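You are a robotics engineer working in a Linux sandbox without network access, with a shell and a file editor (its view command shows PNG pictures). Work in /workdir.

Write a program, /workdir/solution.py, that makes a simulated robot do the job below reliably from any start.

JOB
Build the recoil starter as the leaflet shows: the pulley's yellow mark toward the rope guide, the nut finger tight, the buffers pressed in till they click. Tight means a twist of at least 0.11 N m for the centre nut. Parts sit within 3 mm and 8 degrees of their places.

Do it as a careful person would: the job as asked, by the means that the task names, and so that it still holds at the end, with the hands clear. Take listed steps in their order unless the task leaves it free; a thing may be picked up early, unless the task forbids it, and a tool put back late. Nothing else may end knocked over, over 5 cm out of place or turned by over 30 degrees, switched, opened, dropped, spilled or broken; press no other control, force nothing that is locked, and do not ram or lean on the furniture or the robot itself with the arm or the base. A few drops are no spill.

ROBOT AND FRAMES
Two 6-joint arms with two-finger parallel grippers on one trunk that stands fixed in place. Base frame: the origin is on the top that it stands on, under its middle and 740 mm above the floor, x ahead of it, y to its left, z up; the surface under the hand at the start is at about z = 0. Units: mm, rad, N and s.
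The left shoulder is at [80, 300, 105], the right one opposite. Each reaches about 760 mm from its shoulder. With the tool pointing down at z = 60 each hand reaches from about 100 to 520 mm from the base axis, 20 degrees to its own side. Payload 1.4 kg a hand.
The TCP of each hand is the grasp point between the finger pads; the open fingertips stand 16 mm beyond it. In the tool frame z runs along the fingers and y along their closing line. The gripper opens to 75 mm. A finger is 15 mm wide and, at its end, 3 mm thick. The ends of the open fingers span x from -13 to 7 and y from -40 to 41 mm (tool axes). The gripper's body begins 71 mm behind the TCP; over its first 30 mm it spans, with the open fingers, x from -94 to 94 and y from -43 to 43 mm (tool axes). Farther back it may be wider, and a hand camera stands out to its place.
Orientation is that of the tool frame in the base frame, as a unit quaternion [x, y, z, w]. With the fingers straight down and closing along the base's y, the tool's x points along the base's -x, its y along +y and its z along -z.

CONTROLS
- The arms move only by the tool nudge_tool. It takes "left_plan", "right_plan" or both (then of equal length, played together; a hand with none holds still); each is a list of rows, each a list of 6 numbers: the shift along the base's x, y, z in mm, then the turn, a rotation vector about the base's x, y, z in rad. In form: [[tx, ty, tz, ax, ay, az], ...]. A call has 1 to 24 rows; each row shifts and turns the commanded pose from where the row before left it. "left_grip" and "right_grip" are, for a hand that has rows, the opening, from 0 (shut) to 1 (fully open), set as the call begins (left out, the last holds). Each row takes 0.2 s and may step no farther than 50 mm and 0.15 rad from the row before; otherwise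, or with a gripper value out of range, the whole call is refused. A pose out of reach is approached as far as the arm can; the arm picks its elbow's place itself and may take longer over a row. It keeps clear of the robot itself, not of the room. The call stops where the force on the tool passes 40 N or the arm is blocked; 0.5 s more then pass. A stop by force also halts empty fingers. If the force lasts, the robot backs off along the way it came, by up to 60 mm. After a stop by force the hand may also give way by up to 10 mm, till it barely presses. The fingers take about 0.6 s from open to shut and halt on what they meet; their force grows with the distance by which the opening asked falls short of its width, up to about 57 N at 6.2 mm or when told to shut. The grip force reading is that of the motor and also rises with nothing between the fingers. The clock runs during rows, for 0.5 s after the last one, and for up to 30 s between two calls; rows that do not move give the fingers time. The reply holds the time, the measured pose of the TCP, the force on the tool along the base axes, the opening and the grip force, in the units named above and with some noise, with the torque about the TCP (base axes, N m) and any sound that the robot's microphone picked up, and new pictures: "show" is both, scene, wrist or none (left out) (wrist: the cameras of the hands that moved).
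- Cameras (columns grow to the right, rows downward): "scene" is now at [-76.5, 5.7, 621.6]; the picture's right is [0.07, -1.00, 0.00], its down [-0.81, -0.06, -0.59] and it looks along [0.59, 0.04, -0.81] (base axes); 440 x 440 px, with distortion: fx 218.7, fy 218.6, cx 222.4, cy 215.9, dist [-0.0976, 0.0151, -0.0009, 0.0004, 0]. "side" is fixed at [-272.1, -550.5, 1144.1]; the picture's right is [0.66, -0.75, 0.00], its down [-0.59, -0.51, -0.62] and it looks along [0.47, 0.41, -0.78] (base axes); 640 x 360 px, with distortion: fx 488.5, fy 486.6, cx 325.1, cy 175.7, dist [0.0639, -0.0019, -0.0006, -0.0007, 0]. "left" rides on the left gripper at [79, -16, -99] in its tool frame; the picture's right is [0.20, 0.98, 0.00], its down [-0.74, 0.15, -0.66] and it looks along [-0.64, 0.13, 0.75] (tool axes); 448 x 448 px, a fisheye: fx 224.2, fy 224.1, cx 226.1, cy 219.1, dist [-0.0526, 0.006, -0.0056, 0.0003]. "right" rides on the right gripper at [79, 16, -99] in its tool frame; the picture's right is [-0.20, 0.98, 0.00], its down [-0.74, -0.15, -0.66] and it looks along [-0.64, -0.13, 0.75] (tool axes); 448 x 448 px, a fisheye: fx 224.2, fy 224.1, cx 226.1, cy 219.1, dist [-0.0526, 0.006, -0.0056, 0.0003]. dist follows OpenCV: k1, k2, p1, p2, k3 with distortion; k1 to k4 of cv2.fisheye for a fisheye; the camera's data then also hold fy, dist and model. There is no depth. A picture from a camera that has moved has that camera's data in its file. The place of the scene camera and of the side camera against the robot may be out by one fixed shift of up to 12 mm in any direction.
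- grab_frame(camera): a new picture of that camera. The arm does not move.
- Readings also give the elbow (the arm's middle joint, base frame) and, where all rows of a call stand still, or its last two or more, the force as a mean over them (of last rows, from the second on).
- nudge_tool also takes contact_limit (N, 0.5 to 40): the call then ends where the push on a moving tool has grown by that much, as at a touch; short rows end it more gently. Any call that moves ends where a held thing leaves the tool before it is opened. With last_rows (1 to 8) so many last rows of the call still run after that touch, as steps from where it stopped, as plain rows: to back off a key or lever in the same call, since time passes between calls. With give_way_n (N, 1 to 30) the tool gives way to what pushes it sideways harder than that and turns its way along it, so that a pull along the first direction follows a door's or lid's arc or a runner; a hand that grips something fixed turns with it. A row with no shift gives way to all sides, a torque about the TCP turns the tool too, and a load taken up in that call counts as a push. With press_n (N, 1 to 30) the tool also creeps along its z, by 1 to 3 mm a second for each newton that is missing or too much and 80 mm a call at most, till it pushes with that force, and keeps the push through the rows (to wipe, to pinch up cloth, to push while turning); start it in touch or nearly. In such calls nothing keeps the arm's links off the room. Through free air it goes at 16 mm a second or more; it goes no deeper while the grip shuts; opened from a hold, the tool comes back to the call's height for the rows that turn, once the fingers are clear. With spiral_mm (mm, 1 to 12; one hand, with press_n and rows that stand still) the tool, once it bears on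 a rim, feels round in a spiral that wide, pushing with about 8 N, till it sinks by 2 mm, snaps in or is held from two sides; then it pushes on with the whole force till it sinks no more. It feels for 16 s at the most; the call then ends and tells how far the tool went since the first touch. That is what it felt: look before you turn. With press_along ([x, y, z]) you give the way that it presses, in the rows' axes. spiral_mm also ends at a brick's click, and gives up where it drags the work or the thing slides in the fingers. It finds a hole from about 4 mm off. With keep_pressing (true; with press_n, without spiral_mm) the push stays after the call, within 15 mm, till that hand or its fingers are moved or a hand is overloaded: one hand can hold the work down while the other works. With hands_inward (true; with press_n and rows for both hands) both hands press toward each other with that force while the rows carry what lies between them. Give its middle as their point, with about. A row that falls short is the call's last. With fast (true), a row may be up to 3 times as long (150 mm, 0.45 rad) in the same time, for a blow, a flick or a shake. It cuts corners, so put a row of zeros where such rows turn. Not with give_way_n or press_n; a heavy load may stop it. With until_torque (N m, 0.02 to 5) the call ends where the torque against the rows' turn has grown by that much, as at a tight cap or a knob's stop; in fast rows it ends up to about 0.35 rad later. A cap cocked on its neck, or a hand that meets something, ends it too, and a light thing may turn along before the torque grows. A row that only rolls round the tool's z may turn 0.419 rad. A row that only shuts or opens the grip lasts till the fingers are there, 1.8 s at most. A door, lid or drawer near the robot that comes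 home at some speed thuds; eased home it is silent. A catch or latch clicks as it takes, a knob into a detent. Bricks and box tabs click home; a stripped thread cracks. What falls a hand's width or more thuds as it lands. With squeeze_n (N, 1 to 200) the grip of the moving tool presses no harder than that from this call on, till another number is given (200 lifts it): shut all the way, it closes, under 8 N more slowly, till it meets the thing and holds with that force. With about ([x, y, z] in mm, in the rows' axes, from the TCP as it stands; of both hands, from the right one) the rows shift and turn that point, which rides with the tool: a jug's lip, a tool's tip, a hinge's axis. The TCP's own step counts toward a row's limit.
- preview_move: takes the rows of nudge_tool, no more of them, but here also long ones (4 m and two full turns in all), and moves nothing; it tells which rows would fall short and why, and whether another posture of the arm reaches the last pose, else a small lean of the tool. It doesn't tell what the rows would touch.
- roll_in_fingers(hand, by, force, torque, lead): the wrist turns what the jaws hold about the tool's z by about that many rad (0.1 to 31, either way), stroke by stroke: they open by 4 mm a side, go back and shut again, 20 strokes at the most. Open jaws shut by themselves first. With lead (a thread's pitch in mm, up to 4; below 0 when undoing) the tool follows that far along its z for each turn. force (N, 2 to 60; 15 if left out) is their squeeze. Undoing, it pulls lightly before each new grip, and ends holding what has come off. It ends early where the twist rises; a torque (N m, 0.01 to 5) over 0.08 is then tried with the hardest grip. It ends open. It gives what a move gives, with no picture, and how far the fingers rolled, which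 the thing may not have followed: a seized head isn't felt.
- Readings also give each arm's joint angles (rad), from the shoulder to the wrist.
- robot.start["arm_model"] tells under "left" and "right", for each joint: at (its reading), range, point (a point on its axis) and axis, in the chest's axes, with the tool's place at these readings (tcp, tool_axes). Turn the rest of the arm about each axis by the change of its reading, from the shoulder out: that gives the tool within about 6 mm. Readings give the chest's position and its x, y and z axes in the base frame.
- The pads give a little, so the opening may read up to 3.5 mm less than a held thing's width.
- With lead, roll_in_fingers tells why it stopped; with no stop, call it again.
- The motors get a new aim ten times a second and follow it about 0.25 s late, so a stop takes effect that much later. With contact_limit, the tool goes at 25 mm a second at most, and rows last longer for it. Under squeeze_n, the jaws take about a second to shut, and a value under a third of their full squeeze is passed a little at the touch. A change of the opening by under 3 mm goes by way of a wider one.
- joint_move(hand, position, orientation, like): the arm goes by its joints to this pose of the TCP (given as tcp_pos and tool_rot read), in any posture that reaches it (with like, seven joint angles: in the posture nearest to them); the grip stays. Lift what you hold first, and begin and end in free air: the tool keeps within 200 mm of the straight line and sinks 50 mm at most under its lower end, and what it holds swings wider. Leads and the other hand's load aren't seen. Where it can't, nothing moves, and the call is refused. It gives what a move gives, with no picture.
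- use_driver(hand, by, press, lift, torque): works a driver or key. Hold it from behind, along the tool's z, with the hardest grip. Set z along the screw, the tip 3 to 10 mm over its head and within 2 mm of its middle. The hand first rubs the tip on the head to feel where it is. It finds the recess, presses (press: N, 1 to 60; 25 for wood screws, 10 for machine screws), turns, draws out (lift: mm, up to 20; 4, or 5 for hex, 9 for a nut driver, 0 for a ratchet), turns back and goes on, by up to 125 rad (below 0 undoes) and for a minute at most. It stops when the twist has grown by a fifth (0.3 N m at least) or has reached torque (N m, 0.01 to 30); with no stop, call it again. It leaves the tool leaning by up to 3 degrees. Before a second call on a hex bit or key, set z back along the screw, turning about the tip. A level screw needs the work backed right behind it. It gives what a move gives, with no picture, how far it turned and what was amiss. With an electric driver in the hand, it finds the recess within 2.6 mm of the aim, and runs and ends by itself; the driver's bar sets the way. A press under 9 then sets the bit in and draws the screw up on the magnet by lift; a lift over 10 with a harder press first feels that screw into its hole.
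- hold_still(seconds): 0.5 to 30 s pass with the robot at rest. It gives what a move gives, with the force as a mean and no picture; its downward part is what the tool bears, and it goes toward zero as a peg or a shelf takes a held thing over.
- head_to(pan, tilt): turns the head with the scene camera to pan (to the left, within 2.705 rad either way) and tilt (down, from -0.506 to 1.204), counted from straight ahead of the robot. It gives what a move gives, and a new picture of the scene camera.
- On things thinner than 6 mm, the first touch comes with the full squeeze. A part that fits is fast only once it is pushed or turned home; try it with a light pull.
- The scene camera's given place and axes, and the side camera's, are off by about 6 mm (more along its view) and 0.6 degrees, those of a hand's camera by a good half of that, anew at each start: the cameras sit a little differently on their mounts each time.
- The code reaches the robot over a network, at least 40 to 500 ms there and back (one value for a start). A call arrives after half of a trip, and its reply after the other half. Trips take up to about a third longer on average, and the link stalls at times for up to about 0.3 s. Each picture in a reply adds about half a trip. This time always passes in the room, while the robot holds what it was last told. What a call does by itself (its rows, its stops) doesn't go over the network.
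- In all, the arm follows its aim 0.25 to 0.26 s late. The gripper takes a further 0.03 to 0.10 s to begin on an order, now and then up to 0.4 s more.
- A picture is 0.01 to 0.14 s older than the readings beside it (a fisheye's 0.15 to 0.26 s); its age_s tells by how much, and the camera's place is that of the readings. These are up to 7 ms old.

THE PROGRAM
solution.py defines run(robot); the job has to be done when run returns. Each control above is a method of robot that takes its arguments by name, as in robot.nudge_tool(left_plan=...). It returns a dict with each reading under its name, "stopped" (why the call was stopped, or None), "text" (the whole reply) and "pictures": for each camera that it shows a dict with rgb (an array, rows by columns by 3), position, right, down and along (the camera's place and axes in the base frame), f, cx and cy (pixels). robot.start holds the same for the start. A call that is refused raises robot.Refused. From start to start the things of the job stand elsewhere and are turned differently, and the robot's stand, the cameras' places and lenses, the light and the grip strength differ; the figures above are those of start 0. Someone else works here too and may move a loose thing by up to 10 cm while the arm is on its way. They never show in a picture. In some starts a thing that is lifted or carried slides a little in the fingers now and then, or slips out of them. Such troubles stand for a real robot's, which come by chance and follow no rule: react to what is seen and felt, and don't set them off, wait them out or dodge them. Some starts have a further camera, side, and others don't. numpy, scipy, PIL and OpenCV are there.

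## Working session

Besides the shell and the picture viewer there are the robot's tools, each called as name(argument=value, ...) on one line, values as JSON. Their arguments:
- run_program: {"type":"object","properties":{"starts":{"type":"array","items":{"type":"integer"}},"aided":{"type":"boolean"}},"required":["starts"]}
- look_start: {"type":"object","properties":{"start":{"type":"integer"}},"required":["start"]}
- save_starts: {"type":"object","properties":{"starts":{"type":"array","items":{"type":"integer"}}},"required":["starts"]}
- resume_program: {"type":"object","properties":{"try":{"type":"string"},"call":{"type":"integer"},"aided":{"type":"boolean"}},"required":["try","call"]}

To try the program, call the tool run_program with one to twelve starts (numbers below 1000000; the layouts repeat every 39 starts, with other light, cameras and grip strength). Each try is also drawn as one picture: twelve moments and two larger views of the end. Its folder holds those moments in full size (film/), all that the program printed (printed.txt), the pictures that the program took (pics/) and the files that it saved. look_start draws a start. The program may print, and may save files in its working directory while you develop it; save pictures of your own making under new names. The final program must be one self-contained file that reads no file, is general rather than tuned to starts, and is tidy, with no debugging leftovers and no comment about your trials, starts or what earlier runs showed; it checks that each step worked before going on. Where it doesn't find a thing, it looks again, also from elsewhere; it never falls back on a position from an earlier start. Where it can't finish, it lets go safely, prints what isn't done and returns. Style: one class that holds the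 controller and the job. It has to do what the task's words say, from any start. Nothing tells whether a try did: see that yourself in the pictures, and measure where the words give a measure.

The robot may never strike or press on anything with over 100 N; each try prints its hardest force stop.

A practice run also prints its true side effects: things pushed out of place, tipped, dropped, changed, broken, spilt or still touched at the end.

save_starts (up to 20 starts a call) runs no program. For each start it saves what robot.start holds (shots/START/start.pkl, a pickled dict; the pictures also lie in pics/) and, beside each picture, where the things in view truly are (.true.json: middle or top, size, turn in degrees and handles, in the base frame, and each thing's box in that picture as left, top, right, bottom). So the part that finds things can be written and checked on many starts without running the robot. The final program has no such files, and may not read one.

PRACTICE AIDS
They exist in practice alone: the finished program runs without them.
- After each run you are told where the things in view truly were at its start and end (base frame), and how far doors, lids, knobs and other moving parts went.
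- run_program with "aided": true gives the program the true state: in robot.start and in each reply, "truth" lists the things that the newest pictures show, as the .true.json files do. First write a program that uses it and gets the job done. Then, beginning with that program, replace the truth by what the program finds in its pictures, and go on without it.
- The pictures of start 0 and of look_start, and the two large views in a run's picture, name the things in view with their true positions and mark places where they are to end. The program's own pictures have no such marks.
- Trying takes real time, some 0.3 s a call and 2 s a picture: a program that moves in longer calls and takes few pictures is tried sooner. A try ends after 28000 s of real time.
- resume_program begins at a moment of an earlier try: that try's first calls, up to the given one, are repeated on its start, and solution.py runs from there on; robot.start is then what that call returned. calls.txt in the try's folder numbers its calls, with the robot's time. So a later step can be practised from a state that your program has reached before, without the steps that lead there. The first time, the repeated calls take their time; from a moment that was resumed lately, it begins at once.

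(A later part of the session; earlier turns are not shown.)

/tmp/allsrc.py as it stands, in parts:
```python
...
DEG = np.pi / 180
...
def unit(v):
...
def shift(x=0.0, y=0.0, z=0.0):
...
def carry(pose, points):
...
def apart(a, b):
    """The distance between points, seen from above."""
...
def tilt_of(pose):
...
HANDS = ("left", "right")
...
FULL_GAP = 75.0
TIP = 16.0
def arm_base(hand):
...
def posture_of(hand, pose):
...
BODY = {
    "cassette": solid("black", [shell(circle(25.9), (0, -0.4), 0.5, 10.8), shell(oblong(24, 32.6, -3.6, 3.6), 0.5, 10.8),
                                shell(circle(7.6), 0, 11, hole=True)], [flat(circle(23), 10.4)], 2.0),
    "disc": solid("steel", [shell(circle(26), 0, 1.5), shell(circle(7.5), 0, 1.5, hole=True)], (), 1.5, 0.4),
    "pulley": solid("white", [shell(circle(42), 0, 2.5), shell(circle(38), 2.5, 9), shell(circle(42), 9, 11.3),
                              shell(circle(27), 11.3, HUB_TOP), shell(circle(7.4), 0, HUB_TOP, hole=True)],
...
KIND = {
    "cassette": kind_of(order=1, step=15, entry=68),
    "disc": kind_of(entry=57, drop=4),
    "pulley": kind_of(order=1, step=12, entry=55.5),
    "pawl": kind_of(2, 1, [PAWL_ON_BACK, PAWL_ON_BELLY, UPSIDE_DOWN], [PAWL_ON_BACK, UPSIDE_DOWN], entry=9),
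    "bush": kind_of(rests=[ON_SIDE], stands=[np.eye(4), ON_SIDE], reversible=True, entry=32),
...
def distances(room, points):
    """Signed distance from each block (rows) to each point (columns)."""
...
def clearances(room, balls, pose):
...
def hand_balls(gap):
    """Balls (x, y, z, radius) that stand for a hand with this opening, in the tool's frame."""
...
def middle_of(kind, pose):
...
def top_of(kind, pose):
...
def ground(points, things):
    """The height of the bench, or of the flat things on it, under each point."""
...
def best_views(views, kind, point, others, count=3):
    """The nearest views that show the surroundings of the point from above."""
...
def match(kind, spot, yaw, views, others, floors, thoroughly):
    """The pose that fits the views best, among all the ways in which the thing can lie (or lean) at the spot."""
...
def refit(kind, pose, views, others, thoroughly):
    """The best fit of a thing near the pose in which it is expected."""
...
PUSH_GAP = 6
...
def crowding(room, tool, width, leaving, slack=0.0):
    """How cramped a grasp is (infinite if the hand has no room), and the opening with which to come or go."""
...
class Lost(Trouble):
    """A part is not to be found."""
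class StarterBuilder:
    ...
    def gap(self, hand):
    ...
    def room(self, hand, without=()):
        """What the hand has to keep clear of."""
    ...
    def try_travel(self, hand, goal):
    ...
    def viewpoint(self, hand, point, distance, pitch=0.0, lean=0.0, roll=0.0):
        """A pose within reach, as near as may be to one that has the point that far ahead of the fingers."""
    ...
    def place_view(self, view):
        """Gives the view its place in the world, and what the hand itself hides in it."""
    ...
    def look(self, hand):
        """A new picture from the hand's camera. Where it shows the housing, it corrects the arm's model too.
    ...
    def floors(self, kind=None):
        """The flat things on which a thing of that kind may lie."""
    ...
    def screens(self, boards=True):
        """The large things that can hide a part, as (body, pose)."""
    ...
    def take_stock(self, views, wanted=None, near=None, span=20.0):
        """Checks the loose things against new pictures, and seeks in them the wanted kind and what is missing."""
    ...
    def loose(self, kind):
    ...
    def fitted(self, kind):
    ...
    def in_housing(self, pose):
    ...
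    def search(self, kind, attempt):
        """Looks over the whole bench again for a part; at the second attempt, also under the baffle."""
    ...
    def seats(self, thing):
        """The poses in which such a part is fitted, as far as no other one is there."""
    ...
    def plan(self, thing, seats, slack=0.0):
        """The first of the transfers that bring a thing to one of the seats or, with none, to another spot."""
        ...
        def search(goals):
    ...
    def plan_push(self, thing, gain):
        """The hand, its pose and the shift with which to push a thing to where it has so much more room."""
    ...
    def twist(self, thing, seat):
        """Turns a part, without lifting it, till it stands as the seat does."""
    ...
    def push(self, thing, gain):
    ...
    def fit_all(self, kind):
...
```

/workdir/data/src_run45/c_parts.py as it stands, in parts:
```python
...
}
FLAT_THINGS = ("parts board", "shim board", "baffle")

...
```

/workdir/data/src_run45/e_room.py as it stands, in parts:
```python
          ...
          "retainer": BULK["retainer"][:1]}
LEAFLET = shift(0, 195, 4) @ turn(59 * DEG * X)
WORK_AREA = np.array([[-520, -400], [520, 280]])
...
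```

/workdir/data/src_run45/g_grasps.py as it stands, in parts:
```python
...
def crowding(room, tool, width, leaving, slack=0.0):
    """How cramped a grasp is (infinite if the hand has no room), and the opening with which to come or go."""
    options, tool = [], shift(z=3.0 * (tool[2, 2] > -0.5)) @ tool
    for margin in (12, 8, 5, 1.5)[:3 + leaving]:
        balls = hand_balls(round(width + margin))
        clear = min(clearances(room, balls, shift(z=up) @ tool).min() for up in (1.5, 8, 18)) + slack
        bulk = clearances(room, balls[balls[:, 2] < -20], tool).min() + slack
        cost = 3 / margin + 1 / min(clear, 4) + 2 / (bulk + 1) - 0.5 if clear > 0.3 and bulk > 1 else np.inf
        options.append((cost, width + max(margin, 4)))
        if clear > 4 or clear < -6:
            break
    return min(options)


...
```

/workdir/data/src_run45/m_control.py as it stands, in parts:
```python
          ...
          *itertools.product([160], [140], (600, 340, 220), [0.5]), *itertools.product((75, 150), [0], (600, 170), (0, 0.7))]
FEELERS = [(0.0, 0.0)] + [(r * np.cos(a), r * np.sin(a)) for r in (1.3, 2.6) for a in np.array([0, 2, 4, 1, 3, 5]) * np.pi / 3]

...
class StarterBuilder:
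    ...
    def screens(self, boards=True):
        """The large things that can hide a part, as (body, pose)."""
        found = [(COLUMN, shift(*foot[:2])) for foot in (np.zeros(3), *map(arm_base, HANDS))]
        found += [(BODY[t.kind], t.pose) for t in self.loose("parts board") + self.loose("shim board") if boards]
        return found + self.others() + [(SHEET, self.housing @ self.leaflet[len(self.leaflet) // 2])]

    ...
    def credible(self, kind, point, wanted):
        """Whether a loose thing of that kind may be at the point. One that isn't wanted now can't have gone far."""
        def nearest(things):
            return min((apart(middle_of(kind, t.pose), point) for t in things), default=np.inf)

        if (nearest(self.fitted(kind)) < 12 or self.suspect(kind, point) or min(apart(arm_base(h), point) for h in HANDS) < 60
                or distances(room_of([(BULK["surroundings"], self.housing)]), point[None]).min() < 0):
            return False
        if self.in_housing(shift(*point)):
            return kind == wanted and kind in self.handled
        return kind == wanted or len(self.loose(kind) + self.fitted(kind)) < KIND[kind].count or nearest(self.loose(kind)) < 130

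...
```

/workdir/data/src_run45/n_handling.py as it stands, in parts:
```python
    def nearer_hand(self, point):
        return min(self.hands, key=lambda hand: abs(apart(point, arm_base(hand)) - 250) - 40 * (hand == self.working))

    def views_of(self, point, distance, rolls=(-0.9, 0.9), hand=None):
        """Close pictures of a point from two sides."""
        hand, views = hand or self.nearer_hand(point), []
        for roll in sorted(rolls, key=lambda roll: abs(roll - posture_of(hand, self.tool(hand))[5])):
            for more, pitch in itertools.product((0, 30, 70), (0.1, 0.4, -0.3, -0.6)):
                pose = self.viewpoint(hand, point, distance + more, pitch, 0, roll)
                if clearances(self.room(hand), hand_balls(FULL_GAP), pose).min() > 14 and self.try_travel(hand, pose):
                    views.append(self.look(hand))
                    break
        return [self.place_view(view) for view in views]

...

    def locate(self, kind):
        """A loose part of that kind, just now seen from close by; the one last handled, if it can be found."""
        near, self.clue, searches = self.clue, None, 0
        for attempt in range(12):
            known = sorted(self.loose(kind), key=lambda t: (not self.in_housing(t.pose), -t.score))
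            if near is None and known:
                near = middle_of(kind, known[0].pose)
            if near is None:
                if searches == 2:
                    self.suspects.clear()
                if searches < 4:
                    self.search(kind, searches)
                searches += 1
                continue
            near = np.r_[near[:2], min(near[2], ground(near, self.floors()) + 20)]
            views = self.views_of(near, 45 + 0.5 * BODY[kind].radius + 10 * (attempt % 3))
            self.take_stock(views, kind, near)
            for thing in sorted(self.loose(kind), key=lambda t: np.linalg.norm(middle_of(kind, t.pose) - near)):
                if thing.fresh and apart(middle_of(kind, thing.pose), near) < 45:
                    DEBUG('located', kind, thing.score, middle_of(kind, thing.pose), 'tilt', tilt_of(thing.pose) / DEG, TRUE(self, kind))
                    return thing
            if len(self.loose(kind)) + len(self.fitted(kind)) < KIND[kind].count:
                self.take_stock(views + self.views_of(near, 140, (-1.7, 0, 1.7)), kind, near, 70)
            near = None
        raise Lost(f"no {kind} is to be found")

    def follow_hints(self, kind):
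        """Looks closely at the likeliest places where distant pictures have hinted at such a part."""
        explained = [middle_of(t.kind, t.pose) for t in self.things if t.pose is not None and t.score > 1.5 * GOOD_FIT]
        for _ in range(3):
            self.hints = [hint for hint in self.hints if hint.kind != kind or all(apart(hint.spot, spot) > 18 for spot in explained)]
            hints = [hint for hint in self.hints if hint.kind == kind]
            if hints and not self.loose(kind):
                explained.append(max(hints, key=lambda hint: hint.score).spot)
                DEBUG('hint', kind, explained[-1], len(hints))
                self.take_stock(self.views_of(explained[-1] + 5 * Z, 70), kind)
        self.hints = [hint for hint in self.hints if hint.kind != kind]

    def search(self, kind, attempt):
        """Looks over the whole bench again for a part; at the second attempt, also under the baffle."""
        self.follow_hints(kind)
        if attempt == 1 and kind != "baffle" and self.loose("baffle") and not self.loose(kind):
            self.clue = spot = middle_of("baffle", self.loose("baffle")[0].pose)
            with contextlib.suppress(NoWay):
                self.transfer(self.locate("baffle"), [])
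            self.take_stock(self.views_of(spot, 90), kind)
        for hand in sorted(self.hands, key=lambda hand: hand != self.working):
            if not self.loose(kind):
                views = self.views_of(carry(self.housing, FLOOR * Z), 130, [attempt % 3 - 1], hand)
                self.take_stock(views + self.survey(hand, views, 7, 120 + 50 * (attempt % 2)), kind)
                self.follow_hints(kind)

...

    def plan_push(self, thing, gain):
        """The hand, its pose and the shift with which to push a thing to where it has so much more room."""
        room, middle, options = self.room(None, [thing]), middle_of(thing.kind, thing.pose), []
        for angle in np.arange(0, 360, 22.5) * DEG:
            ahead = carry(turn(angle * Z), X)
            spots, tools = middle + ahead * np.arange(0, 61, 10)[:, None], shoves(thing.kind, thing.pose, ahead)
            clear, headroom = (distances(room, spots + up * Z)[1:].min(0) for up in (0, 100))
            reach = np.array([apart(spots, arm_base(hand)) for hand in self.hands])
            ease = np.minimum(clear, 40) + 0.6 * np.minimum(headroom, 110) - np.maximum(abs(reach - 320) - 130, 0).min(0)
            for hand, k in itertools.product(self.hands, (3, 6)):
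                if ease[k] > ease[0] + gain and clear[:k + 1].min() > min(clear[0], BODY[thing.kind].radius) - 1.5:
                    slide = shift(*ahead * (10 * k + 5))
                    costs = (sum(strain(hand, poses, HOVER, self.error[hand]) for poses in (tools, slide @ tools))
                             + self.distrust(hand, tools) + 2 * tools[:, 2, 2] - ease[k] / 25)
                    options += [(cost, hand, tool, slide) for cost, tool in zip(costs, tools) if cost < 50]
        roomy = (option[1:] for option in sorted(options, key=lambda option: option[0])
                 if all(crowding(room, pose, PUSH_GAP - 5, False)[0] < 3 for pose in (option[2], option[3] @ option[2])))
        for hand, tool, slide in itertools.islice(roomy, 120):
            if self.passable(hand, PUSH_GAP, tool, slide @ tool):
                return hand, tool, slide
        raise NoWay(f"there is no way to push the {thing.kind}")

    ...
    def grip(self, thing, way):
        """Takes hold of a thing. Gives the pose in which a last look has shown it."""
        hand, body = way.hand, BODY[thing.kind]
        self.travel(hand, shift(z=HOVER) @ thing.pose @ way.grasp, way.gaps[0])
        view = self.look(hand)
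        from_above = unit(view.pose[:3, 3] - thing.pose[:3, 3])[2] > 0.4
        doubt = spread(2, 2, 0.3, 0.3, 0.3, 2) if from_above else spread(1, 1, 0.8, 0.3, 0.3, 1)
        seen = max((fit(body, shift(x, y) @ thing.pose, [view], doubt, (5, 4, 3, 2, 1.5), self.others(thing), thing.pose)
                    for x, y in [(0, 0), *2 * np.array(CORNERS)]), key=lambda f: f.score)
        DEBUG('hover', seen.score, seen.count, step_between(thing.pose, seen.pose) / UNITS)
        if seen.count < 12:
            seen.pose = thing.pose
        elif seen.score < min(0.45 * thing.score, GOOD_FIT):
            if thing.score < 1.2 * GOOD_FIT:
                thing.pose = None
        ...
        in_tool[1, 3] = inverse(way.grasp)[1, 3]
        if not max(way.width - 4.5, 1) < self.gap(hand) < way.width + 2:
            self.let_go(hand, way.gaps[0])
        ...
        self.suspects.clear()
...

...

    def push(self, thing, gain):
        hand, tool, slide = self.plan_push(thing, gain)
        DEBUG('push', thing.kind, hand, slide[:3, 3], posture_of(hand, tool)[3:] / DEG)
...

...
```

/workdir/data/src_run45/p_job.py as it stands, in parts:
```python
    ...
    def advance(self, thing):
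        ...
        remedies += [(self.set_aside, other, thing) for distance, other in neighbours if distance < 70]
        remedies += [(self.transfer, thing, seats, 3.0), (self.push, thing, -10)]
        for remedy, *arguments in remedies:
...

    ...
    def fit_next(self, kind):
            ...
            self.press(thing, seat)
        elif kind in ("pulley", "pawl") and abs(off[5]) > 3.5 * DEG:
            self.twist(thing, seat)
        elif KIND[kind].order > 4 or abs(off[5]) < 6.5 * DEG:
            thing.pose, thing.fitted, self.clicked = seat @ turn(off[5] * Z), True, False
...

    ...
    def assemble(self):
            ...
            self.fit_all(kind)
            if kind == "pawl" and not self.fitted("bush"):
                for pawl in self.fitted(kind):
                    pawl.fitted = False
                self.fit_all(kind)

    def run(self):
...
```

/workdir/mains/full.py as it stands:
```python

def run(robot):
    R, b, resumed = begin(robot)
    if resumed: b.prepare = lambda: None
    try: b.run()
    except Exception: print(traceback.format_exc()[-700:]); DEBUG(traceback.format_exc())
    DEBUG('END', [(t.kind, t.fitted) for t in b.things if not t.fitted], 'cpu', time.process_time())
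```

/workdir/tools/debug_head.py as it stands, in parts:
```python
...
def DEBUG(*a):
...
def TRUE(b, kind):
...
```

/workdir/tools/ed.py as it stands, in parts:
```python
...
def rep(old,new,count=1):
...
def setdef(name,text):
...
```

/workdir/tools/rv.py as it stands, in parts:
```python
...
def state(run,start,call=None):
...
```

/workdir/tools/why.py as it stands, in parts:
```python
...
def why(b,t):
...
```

```bash
cd /workdir && grep -n "nearer_hand" src/*.py | cut -c1-120; cat > /tmp/e.py <<'E'
from ed import *
setdef('nearer_hand','')
setdef('views_of','''
    def views_of(self, point, distance, rolls=ROLLS[0], hands=None):
        """Close pictures of a point from several sides, taken with the handiest arm that gets there."""
        views = []
        for hand in sorted(hands or self.hands, key=lambda hand: abs(apart(point, arm_base(hand)) - 250) - 40 * (hand == self.working)):
            for roll in sorted(() if views else rolls, key=lambda roll: abs(roll - posture_of(hand, self.tool(hand))[5])):
                for more, pitch in itertools.product((0, 30, 70), (0.1, 0.4, -0.3, -0.6)):
                    pose = self.viewpoint(hand, point, distance + more, pitch, 0, roll)
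                    if clearances(self.room(hand), hand_balls(FULL_GAP), pose).min() > 14 and self.try_travel(hand, pose):
                        views.append(self.look(hand))
                        break
        return [self.place_view(view) for view in views]
''')
rep('130, [attempt % 3 - 1], hand)','130, [attempt % 3 - 1], [hand])')
rep('''FEELERS = [''','''ROLLS = (-0.9, 0.9), (-1.8, 0, 1.8), (-1.4, 0.4, 1.4)
FEELERS = [''')
setdef('locate','''
    def locate(self, kind):
        """A loose part of that kind, just now seen from close by; the one last handled, if it can be found."""
        near, self.clue, searches = self.clue, None, 0
        for attempt in range(12):
            known = sorted(self.loose(kind), key=lambda t: (not self.in_housing(t.pose), -t.score))
            if near is None and known:
                near = middle_of(kind, known[0].pose)
            if near is not None:
                thing, near = self.inspect(kind, near, 45 + 0.5 * BODY[kind].radius + 10 * (attempt % 3)), None
                if thing:
                    DEBUG('located', kind, thing.score, middle_of(kind, thing.pose), 'tilt', tilt_of(thing.pose) / DEG, TRUE(self, kind))
                    return thing
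            elif searches < 4:
                if searches == 2:
                    self.suspects.clear()
                self.search(kind, searches)
                searches += 1
        raise Lost(f"no {kind} is to be found")

    def inspect(self, kind, near, distance):
        """The part of that kind that close pictures show near a point. If there is none, looks round it from higher up."""
        near = np.r_[near[:2], min(near[2], ground(near, self.floors()) + 20)]
        views = self.views_of(near, distance, ROLLS[self.troubles % 3])
        self.take_stock(views, kind, near)
        there = [t for t in self.loose(kind) if apart(middle_of(kind, t.pose), near) < 45]
        for thing in sorted(there, key=lambda t: np.linalg.norm(middle_of(kind, t.pose) - near)):
            if thing.fresh:
                return None if self.mistaken(thing, views) else thing
        for thing in there:
            thing.pose = None
            self.suspects.append((kind, near))
        if len(self.loose(kind)) + len(self.fitted(kind)) < KIND[kind].count:
            self.take_stock(views + self.views_of(near, 140, ROLLS[1]), kind, near, 70)
        return None

    def mistaken(self, thing, views):
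        """Whether close pictures show that a thing is rather the other part of its colour. If so, the two change places."""
        spot = middle_of(thing.kind, thing.pose)
        spot[2] = ground(spot, self.floors())
        for twin in (t for t in self.things if {t.kind, thing.kind} in TWINS and not t.fitted and thing.score < 0.5):
            found = match(twin.kind, spot, 0.0, views, self.screens(), self.floors(), False)
            if found.score > thing.score + 0.1:
                DEBUG('mistaken', thing.kind, thing.score, found.score)
                thing.pose, twin.pose, twin.score, self.laid[twin.kind] = twin.pose, found.pose, found.score, spot
                return True
        return False
''')
rep('''FLAT_THINGS = (''','''TWINS = {"bush", "guide"}, {"cassette", "retainer"}
FLAT_THINGS = (''')
rep('min(apart(arm_base(h), point) for h in HANDS) < 60','min(apart(foot, point) for foot in FEET) < 60')
rep('for foot in (np.zeros(3), *map(arm_base, HANDS))]','for foot in FEET]')
rep('''LEAFLET = shift''','''FEET = np.zeros(3), *map(arm_base, HANDS)
LEAFLET = shift''')
# closing path
rep('''    options, tool = [], shift(z=3.0 * (tool[2, 2] > -0.5)) @ tool
    for margin in (12, 8, 5, 1.5)[:3 + leaving]:
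        balls = hand_balls(round(width + margin))
        clear = min(clearances(room, balls, shift(z=up) @ tool).min() for up in (1.5, 8, 18)) + slack
''','''    options, tool = [], shift(z=3.0 * (tool[2, 2] > -0.5)) @ tool
    for margin in (12, 8, 5, 1.5)[:3 + leaving]:
        balls = hand_balls(round(width + margin))
        clear = min(clearances(room, balls, shift(z=up) @ tool).min() for up in (1.5, 8, 18)) + slack
        closing = np.array([(0, side * (width + more) / 2, TIP - 2) for side in (-1, 1) for more in np.arange(1, margin, 2)])
        if not leaving and distances(room, carry(tool, closing)).min() < -0.8:
            clear = min(clear, 0)
''')
rep('self.gap(hand) < way.width + 2:','self.gap(hand) < way.width + 0.8:')
rep('19.8, ','19.4, ',0)
# more daring with each failure
rep('''        for angle in np.arange(0, 360, 22.5) * DEG:
            ahead''','''        for angle in (np.arange(0, 360, 22.5) + 9 * self.troubles) * DEG:
            ahead''')
rep('def plan_push(self, thing, gain):','def plan_push(self, thing, gain, slack):')
rep('min(clear[0], BODY[thing.kind].radius) - 1.5:','min(clear[0], BODY[thing.kind].radius) - 1.5 - slack:')
rep('crowding(room, pose, PUSH_GAP - 5, False)[0]','crowding(room, pose, PUSH_GAP - 5, False, slack)[0]')
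rep('''    def push(self, thing, gain):
        hand, tool, slide = self.plan_push(thing, gain)''','''    def push(self, thing, gain, slack=0.0):
        hand, tool, slide = self.plan_push(thing, gain, slack)''')
rep('''[(self.transfer, thing, seats, 3.0), (self.push, thing, -10)]''','''[(self.transfer, thing, seats, 3.0), (self.push, thing, -10), (self.push, thing, -10, min(self.troubles, 5))]''')
# pawls
rep('''abs(off[5]) > 3.5 * DEG:
            self.twist(thing, seat)
        elif KIND[kind].order > 4 or abs(off[5]) < 6.5 * DEG:''','''abs(off[5]) > min(3.5 + 2 * len(self.fitted("bush")) + self.troubles / 2, 6.5) * DEG:
            self.twist(thing, seat)
        elif KIND[kind].order > 4 or abs(off[5]) <= 6.5 * DEG:''')
rep('''            if kind == "pawl" and not self.fitted("bush"):
                for pawl in self.fitted(kind):
                    pawl.fitted = False
                self.fit_all(kind)
''','''            if kind in ("pawl", "bush") and not self.fitted("retainer"):
                for pawl in self.fitted("pawl"):
                    pawl.fitted = False
                self.fit_all("pawl")
''')
E
./py /tmp/e.py; ./build mains/full.py; grep -ah "gripped" runs/04[0-35]_start*/log.txt | awk '$5>7.5&&$5<10 {print $5}' | sort -n | tail -8 | tr '\n' ' '; cat tools/why.py | head -30; cat tools/fake.py | head -30
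```

```text
src/n_handling.py:1:    def nearer_hand(self, point):
src/n_handling.py:6:        hand, views = hand or self.nearer_hand(point), []
2449 solution.py
8.60 8.70 8.80 9.10 9.20 9.30 9.30 9.80 from rv import *
def names(b,t):
    n=[]
    th=[('bench',BULK['bench']),('pole',BULK['pole']),('Lbase',BULK['arm base']),('Rbase',BULK['arm base'])]+[('clutter',c[0]) for c in b.clutter]+[('housing',BULK['housing']),('surr',BULK['surroundings'])]+[('leaf',BULK['leaflet'])]*len(b.leaflet)+[(x.kind,BULK[x.kind]) for x in b.things if x.pose is not None and x is not t]
    return ['%s%d'%(k,j) for k,bl in th for j in range(len(bl))]
def why(b,t):
    N=names(b,t); room=b.room(None,[t]); print(t.kind,middle_of(t.kind,t.pose).round(),'y',t.pose[:3,1],'z',t.pose[:3,2],'low %.1f'%carry(t.pose,BODY[t.kind].corners)[:,2].min())
    for h in HANDS:
        out=[]
        for j,g in enumerate(GRASPS[t.kind]):
            T=t.pose@symmetries(t.kind)@g.pose; T=T[T[:,2,2]<-0.6]
            if not len(T): continue
            s=strain(h,T,25,b.error[h],0.02); T=T[np.isfinite(s)]
            if not len(T): continue
            c=max((min((clearances(room,hand_balls(round(g.width+5)),shift(z=u)@x) for u in(1.5,8,18)),key=min) for x in T),key=min)
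            out.append('%d:%.1f/%.1f@%s'%(j,s.min(),c.min(),N[c.argmin()]))
        print('  ',h,*sorted(out,key=lambda o:-float(o.split("/")[1].split("@")[0]))[:6])
from dev import *
class Fake:
    class Refused(Exception): pass
    def __init__(s,i): s.start=pickle.load(open(f'/workdir/shots/{i}/start.pkl','rb')); s.r=dict(s.start); s.n=0
    def nudge_tool(s,**k):
        for h in HANDS:
            T=shift(*s.r[h+'_tcp_pos']); T[:3,:3]=Rotation.from_quat(s.r[h+'_tool_rot']).as_matrix()
            for r in k.get(h+'_plan',[]): T=stepped(T,np.array(r)); s.n+=1; assert leeway(backward(h,T))>0
            s.r[h+'_tcp_pos']=T[:3,3].tolist(); s.r[h+'_tool_rot']=Rotation.from_matrix(T[:3,:3]).as_quat().tolist()
        s.r['stopped']=None; return s.r
    def preview_move(s,**k):
        s.previews=getattr(s,'previews',0)+1
        for h in HANDS:
            T=shift(*s.r[h+'_tcp_pos']); T[:3,:3]=Rotation.from_quat(s.r[h+'_tool_rot']).as_matrix(); bad=[]
            for r in k.get(h+'_plan',[]):
                T=stepped(T,np.array(r)); bad.append(clearances(ORACLE,hand_balls(25),T).min()<0 or (posture_of(h,T)[1]<125 and T[2,3]<100))
            if any(bad): return {'text':'would meet'+' no clear posture'*bool(bad[-1])}
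        return {'text':''}
ORACLE=room_of([([drum(float(os.environ.get('OR',60)),0,170)],shift(*arm_base(h)[:2])) for h in HANDS])
```

```bash
cd /workdir && grep -a -B12 "gripped \(8\.[5-9]\|9\.[0-4]\)" runs/04[0-35]_start*/log.txt | grep -a "plan\|gripped" | sed "s/  */ /g; s/ p[0-9]* t[0-9]*//; s/, /,/g" | cut -c6-80; cat > /tmp/t2.py <<'E'
from why import *
b=state(45,45,533); t=b.loose('bush')[0]; b.passable=lambda *a:True; b.troubles=0
def show(b,t):
    w=b.plan(t,b.seats(t)); T=t.pose@w.grasp; B=b.loose('baffle')[0]
    print('closing vs radial',np.degrees(np.arccos(abs(T[:2,1]@unit((t.pose[:3,3]-B.pose[:3,3])[:2])))).round(),'r',apart(t.pose[:,3],B.pose[:,3]),w.gaps,w.role)
show(b,t)
for c in (674,826,957): b=state(45,45,c); t=b.loose('bush')[0]; b.passable=lambda *a:True; show(b,t)
b=state(45,33,515); t=b.loose('pawl')[0]; b.passable=lambda *a:True
def push():
  for n in range(5):
    b.troubles=n; t0=time.time()
    try: h,tool,sl=b.plan_push(t,-10,n); print(n,h,sl[:3,3].round(),(posture_of(h,tool)[3:]/DEG).round(),'%.0fs'%(time.time()-t0))
    except NoWay: print(n,'no','%.0fs'%(time.time()-t0))
push()
V=[v for v in views(45,33,481,530) if v.call in (515,523,528)]
b.take_stock(V,'pawl',middle_of('pawl',t.pose)); t=b.loose('pawl')[0]; print(t.score,middle_of('pawl',t.pose),tilt_of(t.pose)/DEG); why(b,t); push()
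E
./py /tmp/t2.py 2>&1 | cut -c1-200
```

```text
040_start13/log.txt-[c318] plan pawl 10.50 [('r',0,'b',4,[-10,-11,46],20),(
040_start13/log.txt:[c329] gripped 8.60 40.00 [ 0.29 0.29 0.06 0.05 0.24 -0
040_start3/log.txt-[c569] plan pawl 10.50 [('l',0,'b',4,[-12,-9,34],20),('l
040_start3/log.txt:[c580] gripped 9.30 31.80 [ 0.07 0.01 -0.52 -0.21 0.13 -
040_start7/log.txt-[c389] plan pawl 11.70 [('l',0,'b',3,[13,-7,-29],20),('l
040_start7/log.txt-[c401] plan pawl 11.80 [('r',0,'b',4,[-14,-4,15],20),('r
040_start7/log.txt:[c414] gripped 9.20 33.30 [-0.12 -0.59 -0.37 0.18 0.25 0
041_start5/log.txt-[c369] plan pawl 6.80 [('r',0,'b',18,[45,9,21],36.5),('r
041_start5/log.txt:[c377] gripped 8.70 35.10 [-0.68 -0.31 0.52 -0.11 -0.3 0
041_start9/log.txt-[c415] plan pawl 10.80 [('r',0,'b',4,[-13,8,-31],20),('r
041_start9/log.txt:[c423] gripped 9.10 31.90 [-1.37 1.17 -0.36 -0.5 0.22 0.
042_start63/log.txt-[c475] plan pawl 11.70 [('r',0,'b',4,[-10,11,-46],20),(
042_start63/log.txt:[c484] gripped 8.80 31.60 [-0.86 -0.17 0.07 0.27 0.11 0
045_start30/log.txt-[c464] plan pawl 14.20 [('r',0,'b',4,[-8,-13,57],20),('
045_start30/log.txt:[c473] gripped 9.30 31.60 [ 0.31 -0.23 -0.25 0.04 0.1 -
plan bush 4.2 [('r', 0, 'b', 4, [22, -9, -20], 31.4), ('r', 1, 's', 4, [15, 19, 52], 31.4)]
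closing vs radial 83.0 r 58.078546310811724 [31.4, 31.4] seat
plan bush 4.2 [('r', 0, 'b', 4, [22, -9, -22], 31.4), ('r', 1, 's', 4, [15, 19, 52], 31.4)]
closing vs radial 83.0 r 57.67502705897448 [31.4, 31.4] seat
plan bush 4.8 [('r', 0, 'b', 4, [24, -3, -6], 31.4), ('r', 1, 's', 4, [15, 19, 52], 31.4)]
closing vs radial 86.0 r 56.74675471324165 [31.4, 31.4] seat
plan bush 5.7 [('r', 0, 'b', 4, [24, -3, -6], 31.4), ('r', 1, 's', 4, [-1, -24, -92], 31.4)]
closing vs radial 84.0 r 56.6537624429568 [31.4, 31.4] seat
0 no 6s
1 right [  5. -35.   0.] [ -13.   21. -109.] 5s
2 right [ 20. -62.   0.] [ -16.   19. -101.] 4s
3 right [ 27. -23.   0.] [ -5.  30. -80.] 2s
4 right [ 30. -18.   0.] [-10.  28. -70.] 2s
   cand pawl [320.07 -67.56   0.  ] 0.6047824760042643
   cand pawl [327.66 -70.38   0.  ] 0.4914589173940667
   cand pawl [323.85 -54.33   0.  ] 0.42453423817037417
   cand retainer [192.51 161.31   0.  ] 0.2230963898099715
   cand retainer [ 99.78 102.45   0.  ] 0.012438900549939416
   cand retainer [171.8  103.56   0.  ] 0.024499781237499463
   cand retainer [130.05 124.08   0.  ] 0.011832510381527139
0.4357140389815519 [321.04 -67.9    9.89] 71.7894639747446
pawl [321. -68.  10.] y [-0.61  0.33  0.72] z [0.71 0.63 0.31] low -0.1
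   left
   right
0 no 5s
1 right [  5. -35.   0.] [ -13.   21. -109.] 4s
2 right [ 20. -62.   0.] [ -16.   19. -101.] 3s
3 right [ 30. -58.   0.] [-18.  17. -93.] 3s
4 right [ 15. -63.   0.] [  0.  -0. -28.] 5s
```

```bash
cd /workdir && ./py tools/ed.py fit; cat > /tmp/t2.py <<'E'
from why import *
b=state(45,33,515); t=b.loose('pawl')[0]
A=views(45,33,481,530)
for calls in ((515,523,528),(523,528),(510,515,523)):
  V=[v for v in A if v.call in calls]
  spot=np.array([320.,-67.5,0]); S=b.screens()
  c=best_views(V,'pawl',spot+6*Z,S); f=match('pawl',spot,0,c,S,b.floors(),True); print([v.call for v in c],f.score,f.merit,f.count,middle_of('pawl',f.pose),tilt_of(f.pose)/DEG)
  c=best_views(V,'pawl',top_of('pawl',t.pose),S); f=refit('pawl',t.pose,c,S,True); print([v.call for v in c],f.score,f.merit,f.count)
  f=match('pawl',spot,0,V,S,b.floors(),True); print('all',f.score,f.merit,f.count,middle_of('pawl',f.pose),tilt_of(f.pose)/DEG)
E
./py /tmp/t2.py 2>&1 | cut -c1-200
```

```text
def fit(body, pose, views, prior, reach=(6, 4, 3, 2, 1.5), others=(), anchor=None):
    """Moves the body till its edges lie on those of the pictures.

    Gives its pose, the information on it, the share of its visible edge that was found (score), and a merit
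    by which poses that show more or less of their edge can be compared.
    """
    anchor = pose if anchor is None else anchor
    looseness = spread(0.4, 0.4, 0.4, 0.15, 0.15, 0.15)
    for limit in reach:
        information, pull, found, count = np.zeros((6, 6)), np.zeros(6), 0.0, 0
        for view in views:
            edges = body.edges[outline(view, body, pose, others)]
            if len(edges) < 4:
                continue
            uv, normal, gain = drawn(view, edges, pose)
            offset, clear = edge_offsets(view, uv, normal, limit, body.colour)
            rows = np.c_[gain, np.cross(edges[:, 0] @ pose[:3, :3].T, gain)]
            left = offset
            for _ in range(3):
                weight = clear / (1 + (left / (0.35 * limit)) ** 2) ** 2 / (0.5 + 0.1 * limit) ** 2
                swell = weight / (weight.sum() + 1 / EDGE_BIAS ** 2)
                plain = (rows - swell @ rows).T * weight
                h, g = plain @ rows, plain @ offset
                left = offset - rows @ np.linalg.solve(h + prior, g + prior @ step_between(pose, anchor))
            share = looseness @ np.linalg.inv(h + looseness) if len(views) > 1 else np.eye(6)
            information, pull = information + share @ h, pull + share @ g
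            found, count = found + (clear * np.exp(-(left / 0.9) ** 2)).sum(), count + len(edges)
        pose = stepped(pose, np.linalg.solve(information + prior, pull + prior @ step_between(pose, anchor)))
    return SimpleNamespace(pose=pose, information=information, count=count,
                           score=found / (count + 4), merit=found / (count + 4) ** 0.4)

[523, 515] 0.4552312024883451 9.238855832517832 147 [319.62 -65.42   4.69] 89.83606571148772
[528, 523, 515] 0.4459623483029659 12.940424741624435 270
all 0.49740167816658165 11.912943774063917 195 [319.78 -65.37   5.  ] 89.95577545250725
[523] 0.40244494960946137 5.237282247750493 68 [319.44 -66.     4.63] 89.99044850571144
[528, 523] 0.4919691396750179 12.186072195327663 187
all 0.4445829008118882 9.446377952469746 159 [323.46 -62.52  10.06] 76.9147881294004
[523, 510, 515] 0.5352793920830125 14.165152062045083 231 [320.29 -65.87   4.06] 89.79308769038597
[523, 510, 515] 0.44048419418930856 12.155439155521346 248
all 0.5349257464548394 13.864653352009933 223 [319.65 -65.2    4.84] 89.90045285224838
```

```bash
cd /workdir && cat > /tmp/e.py <<'E'
from ed import *
rep('self.gap(hand) < way.width + 0.8:','self.gap(hand) < way.width + 0.8 + (thing.kind == "pawl"):')
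E
./py /tmp/e.py; W=150 ./lg 45 38 648 | grep -v "pulley" | head -14; W=150 ./lg 45 30 500 | grep -v "pulley\|lower" | head -24; W=150 ./lg 45 133 257 | grep "insert\|in hand"| head -8
```

```text
[c649] located nut 0.61 [ 393.98 -112.92 5.86] tilt 0.92 [([408,-107,6],49,0)]
[c649] misfit nut [ 66.84 -97.42 -85.14 -0.68 -0.62 2.47]
[c652] plan nut 6.70 [('r',0,'b',7,[26,37,51],18.9),('r',1,'s',7,[43,11,12],25.9)]
[c656] hover 0.59 70 [ 0.21 -0.66 -0.03 0.01 -0.01 0.31]
[c661] TROUBLE something is in the hand's way
[c663] CK cpu 208
[c672] located nut 0.66 [ 394.19 -113.07 6.01] tilt 0.31 [([408,-107,6],49,0)]
[c672] misfit nut [ 67.01 -97.52 -84.99 -0.23 -0.22 4.89]
[c675] plan nut 5.60 [('r',0,'b',0,[10,22,-116],18.9),('r',4,'s',0,[7,23,-107],25.9)]
[c679] hover 0.62 66 [-0.16 -0.33 -0.02 0.01 -0.01 -0.18]
[c683] gripped 13.20 30.30 [ 0.9 -0.58 0.3 0.36 -0.16 0.3 ]
[c688] in hand 0.43 39 [ 0.07 0.02 0.03 -0.23 -0.4 0.05] gap 13.20
[c692] lower 0.25 [ 0.08 0.32 -0.72 -0.12 -0.38 -0.46] [0.7,0.1,0.5] None
[c693] lower -5.00 [-0.44 0.88 -1.03 0.04 -0.39 -0.31] [0.7,-1,3.6] None
[c504] plan pawl 7.70 [('l',0,'b',29,[-14,35,-52],36.5),('l',1,'s',29,[44,-33,-30],36.5)]
[c509] hover 0.48 96 [-0.14 0.53 -0.02 -0.01 0.03 -1.06]
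[c515] gripped 23.90 32.40 [ 0.09 0.15 -0.12 0.36 0.21 0.6 ]
[c518] TROUBLE the pawl has slipped
[c529] CK cpu 141
[c538] astray pawl
[c547] located pawl 0.63 [157.06 292.84 4.18] tilt 89.69 [([162,291,4],-86,90),([345,23,58],-89,0)]
[c547] misfit pawl [-179.9 226.65 -53.63 72.66 -65. -68.73]
[c549] vetoed left [152.28 296.98 17.23] [ 0. -0. -60.07] the arm would meet the robot
[c550] vetoed left [152.41 294.97 18.28] [-1.9 14.88 97.36] the arm would meet the robot
[c551] vetoed left [152.05 300.6 18.28] [ 0.79 -14.98 -86.94] the arm would meet the robot
[c552] vetoed left [151.96 301.94 17.92] [-10.09 -11.16 47.41] the arm would meet the robot
[c553] vetoed left [152.5 293.62 17.92] [-11.05 10.21 -42.22] the arm would meet the robot
[c555] plan pawl 32.50 [('l',0,'b',39,[-36,-3,4],17.2),('l',73,'l',39,[3,36,-96],17.2),('l',73,'l',0,[0,0,-24],20),('l',38,'l',0,[0,0,11],16),('l',38,
[c559] hover 0.57 77 [ 0.88 -0.06 -0. 0. -0.04 0.32]
[c567] gripped 0.10 18.30 [-0.68 0.11 1.85 0.54 0.31 -0.18]
[c569] TROUBLE the fingers have missed the pawl
[c580] CK cpu 154
[c589] located pawl 0.59 [143.97 293.75 4.24] tilt 90.65 [([149,292,4],-111,90),([345,23,58],-89,0)]
[c589] misfit pawl [-195.75 227.5 -53.89 63.5 -82.83 -87.44]
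[c589] plan pawl inf []
[c589] plan pawl inf []
[c611] vetoed left [122.51 290.82 19.25] [-24.8 -0.94 -49.89] there is no clear way
[c632] vetoed left [122.51 296.68 19.25] [-24.8 -0.72 53.48] there is no clear way
[c272] in hand 0.63 247 [ 1.09 -0.11 -0.19 -0.12 0.24 -0.39] gap 52.30
[c284] insert pulley 0.00 0.00 32.05
[c287] in hand 0.63 245 [ 0.19 0.05 -0.23 -0.03 0.44 0.47] gap 52.30
[c296] insert pulley 0.00 0.00 32.28
[c302] insert pulley 1.30 0.00 31.97
[c305] in hand 0.63 247 [ 0.1 0.03 -0.16 -0.06 0.14 0.28] gap 52.40
[c314] insert pulley -0.65 1.13 32.41
[c330] insert pulley -0.65 -1.13 -0.82
```

```bash
cd /workdir && cp -r src data/src_run46; ./build mains/full.py; python3 -m pyflakes solution.py 2>/dev/null | head
```

```text
2449 solution.py
```

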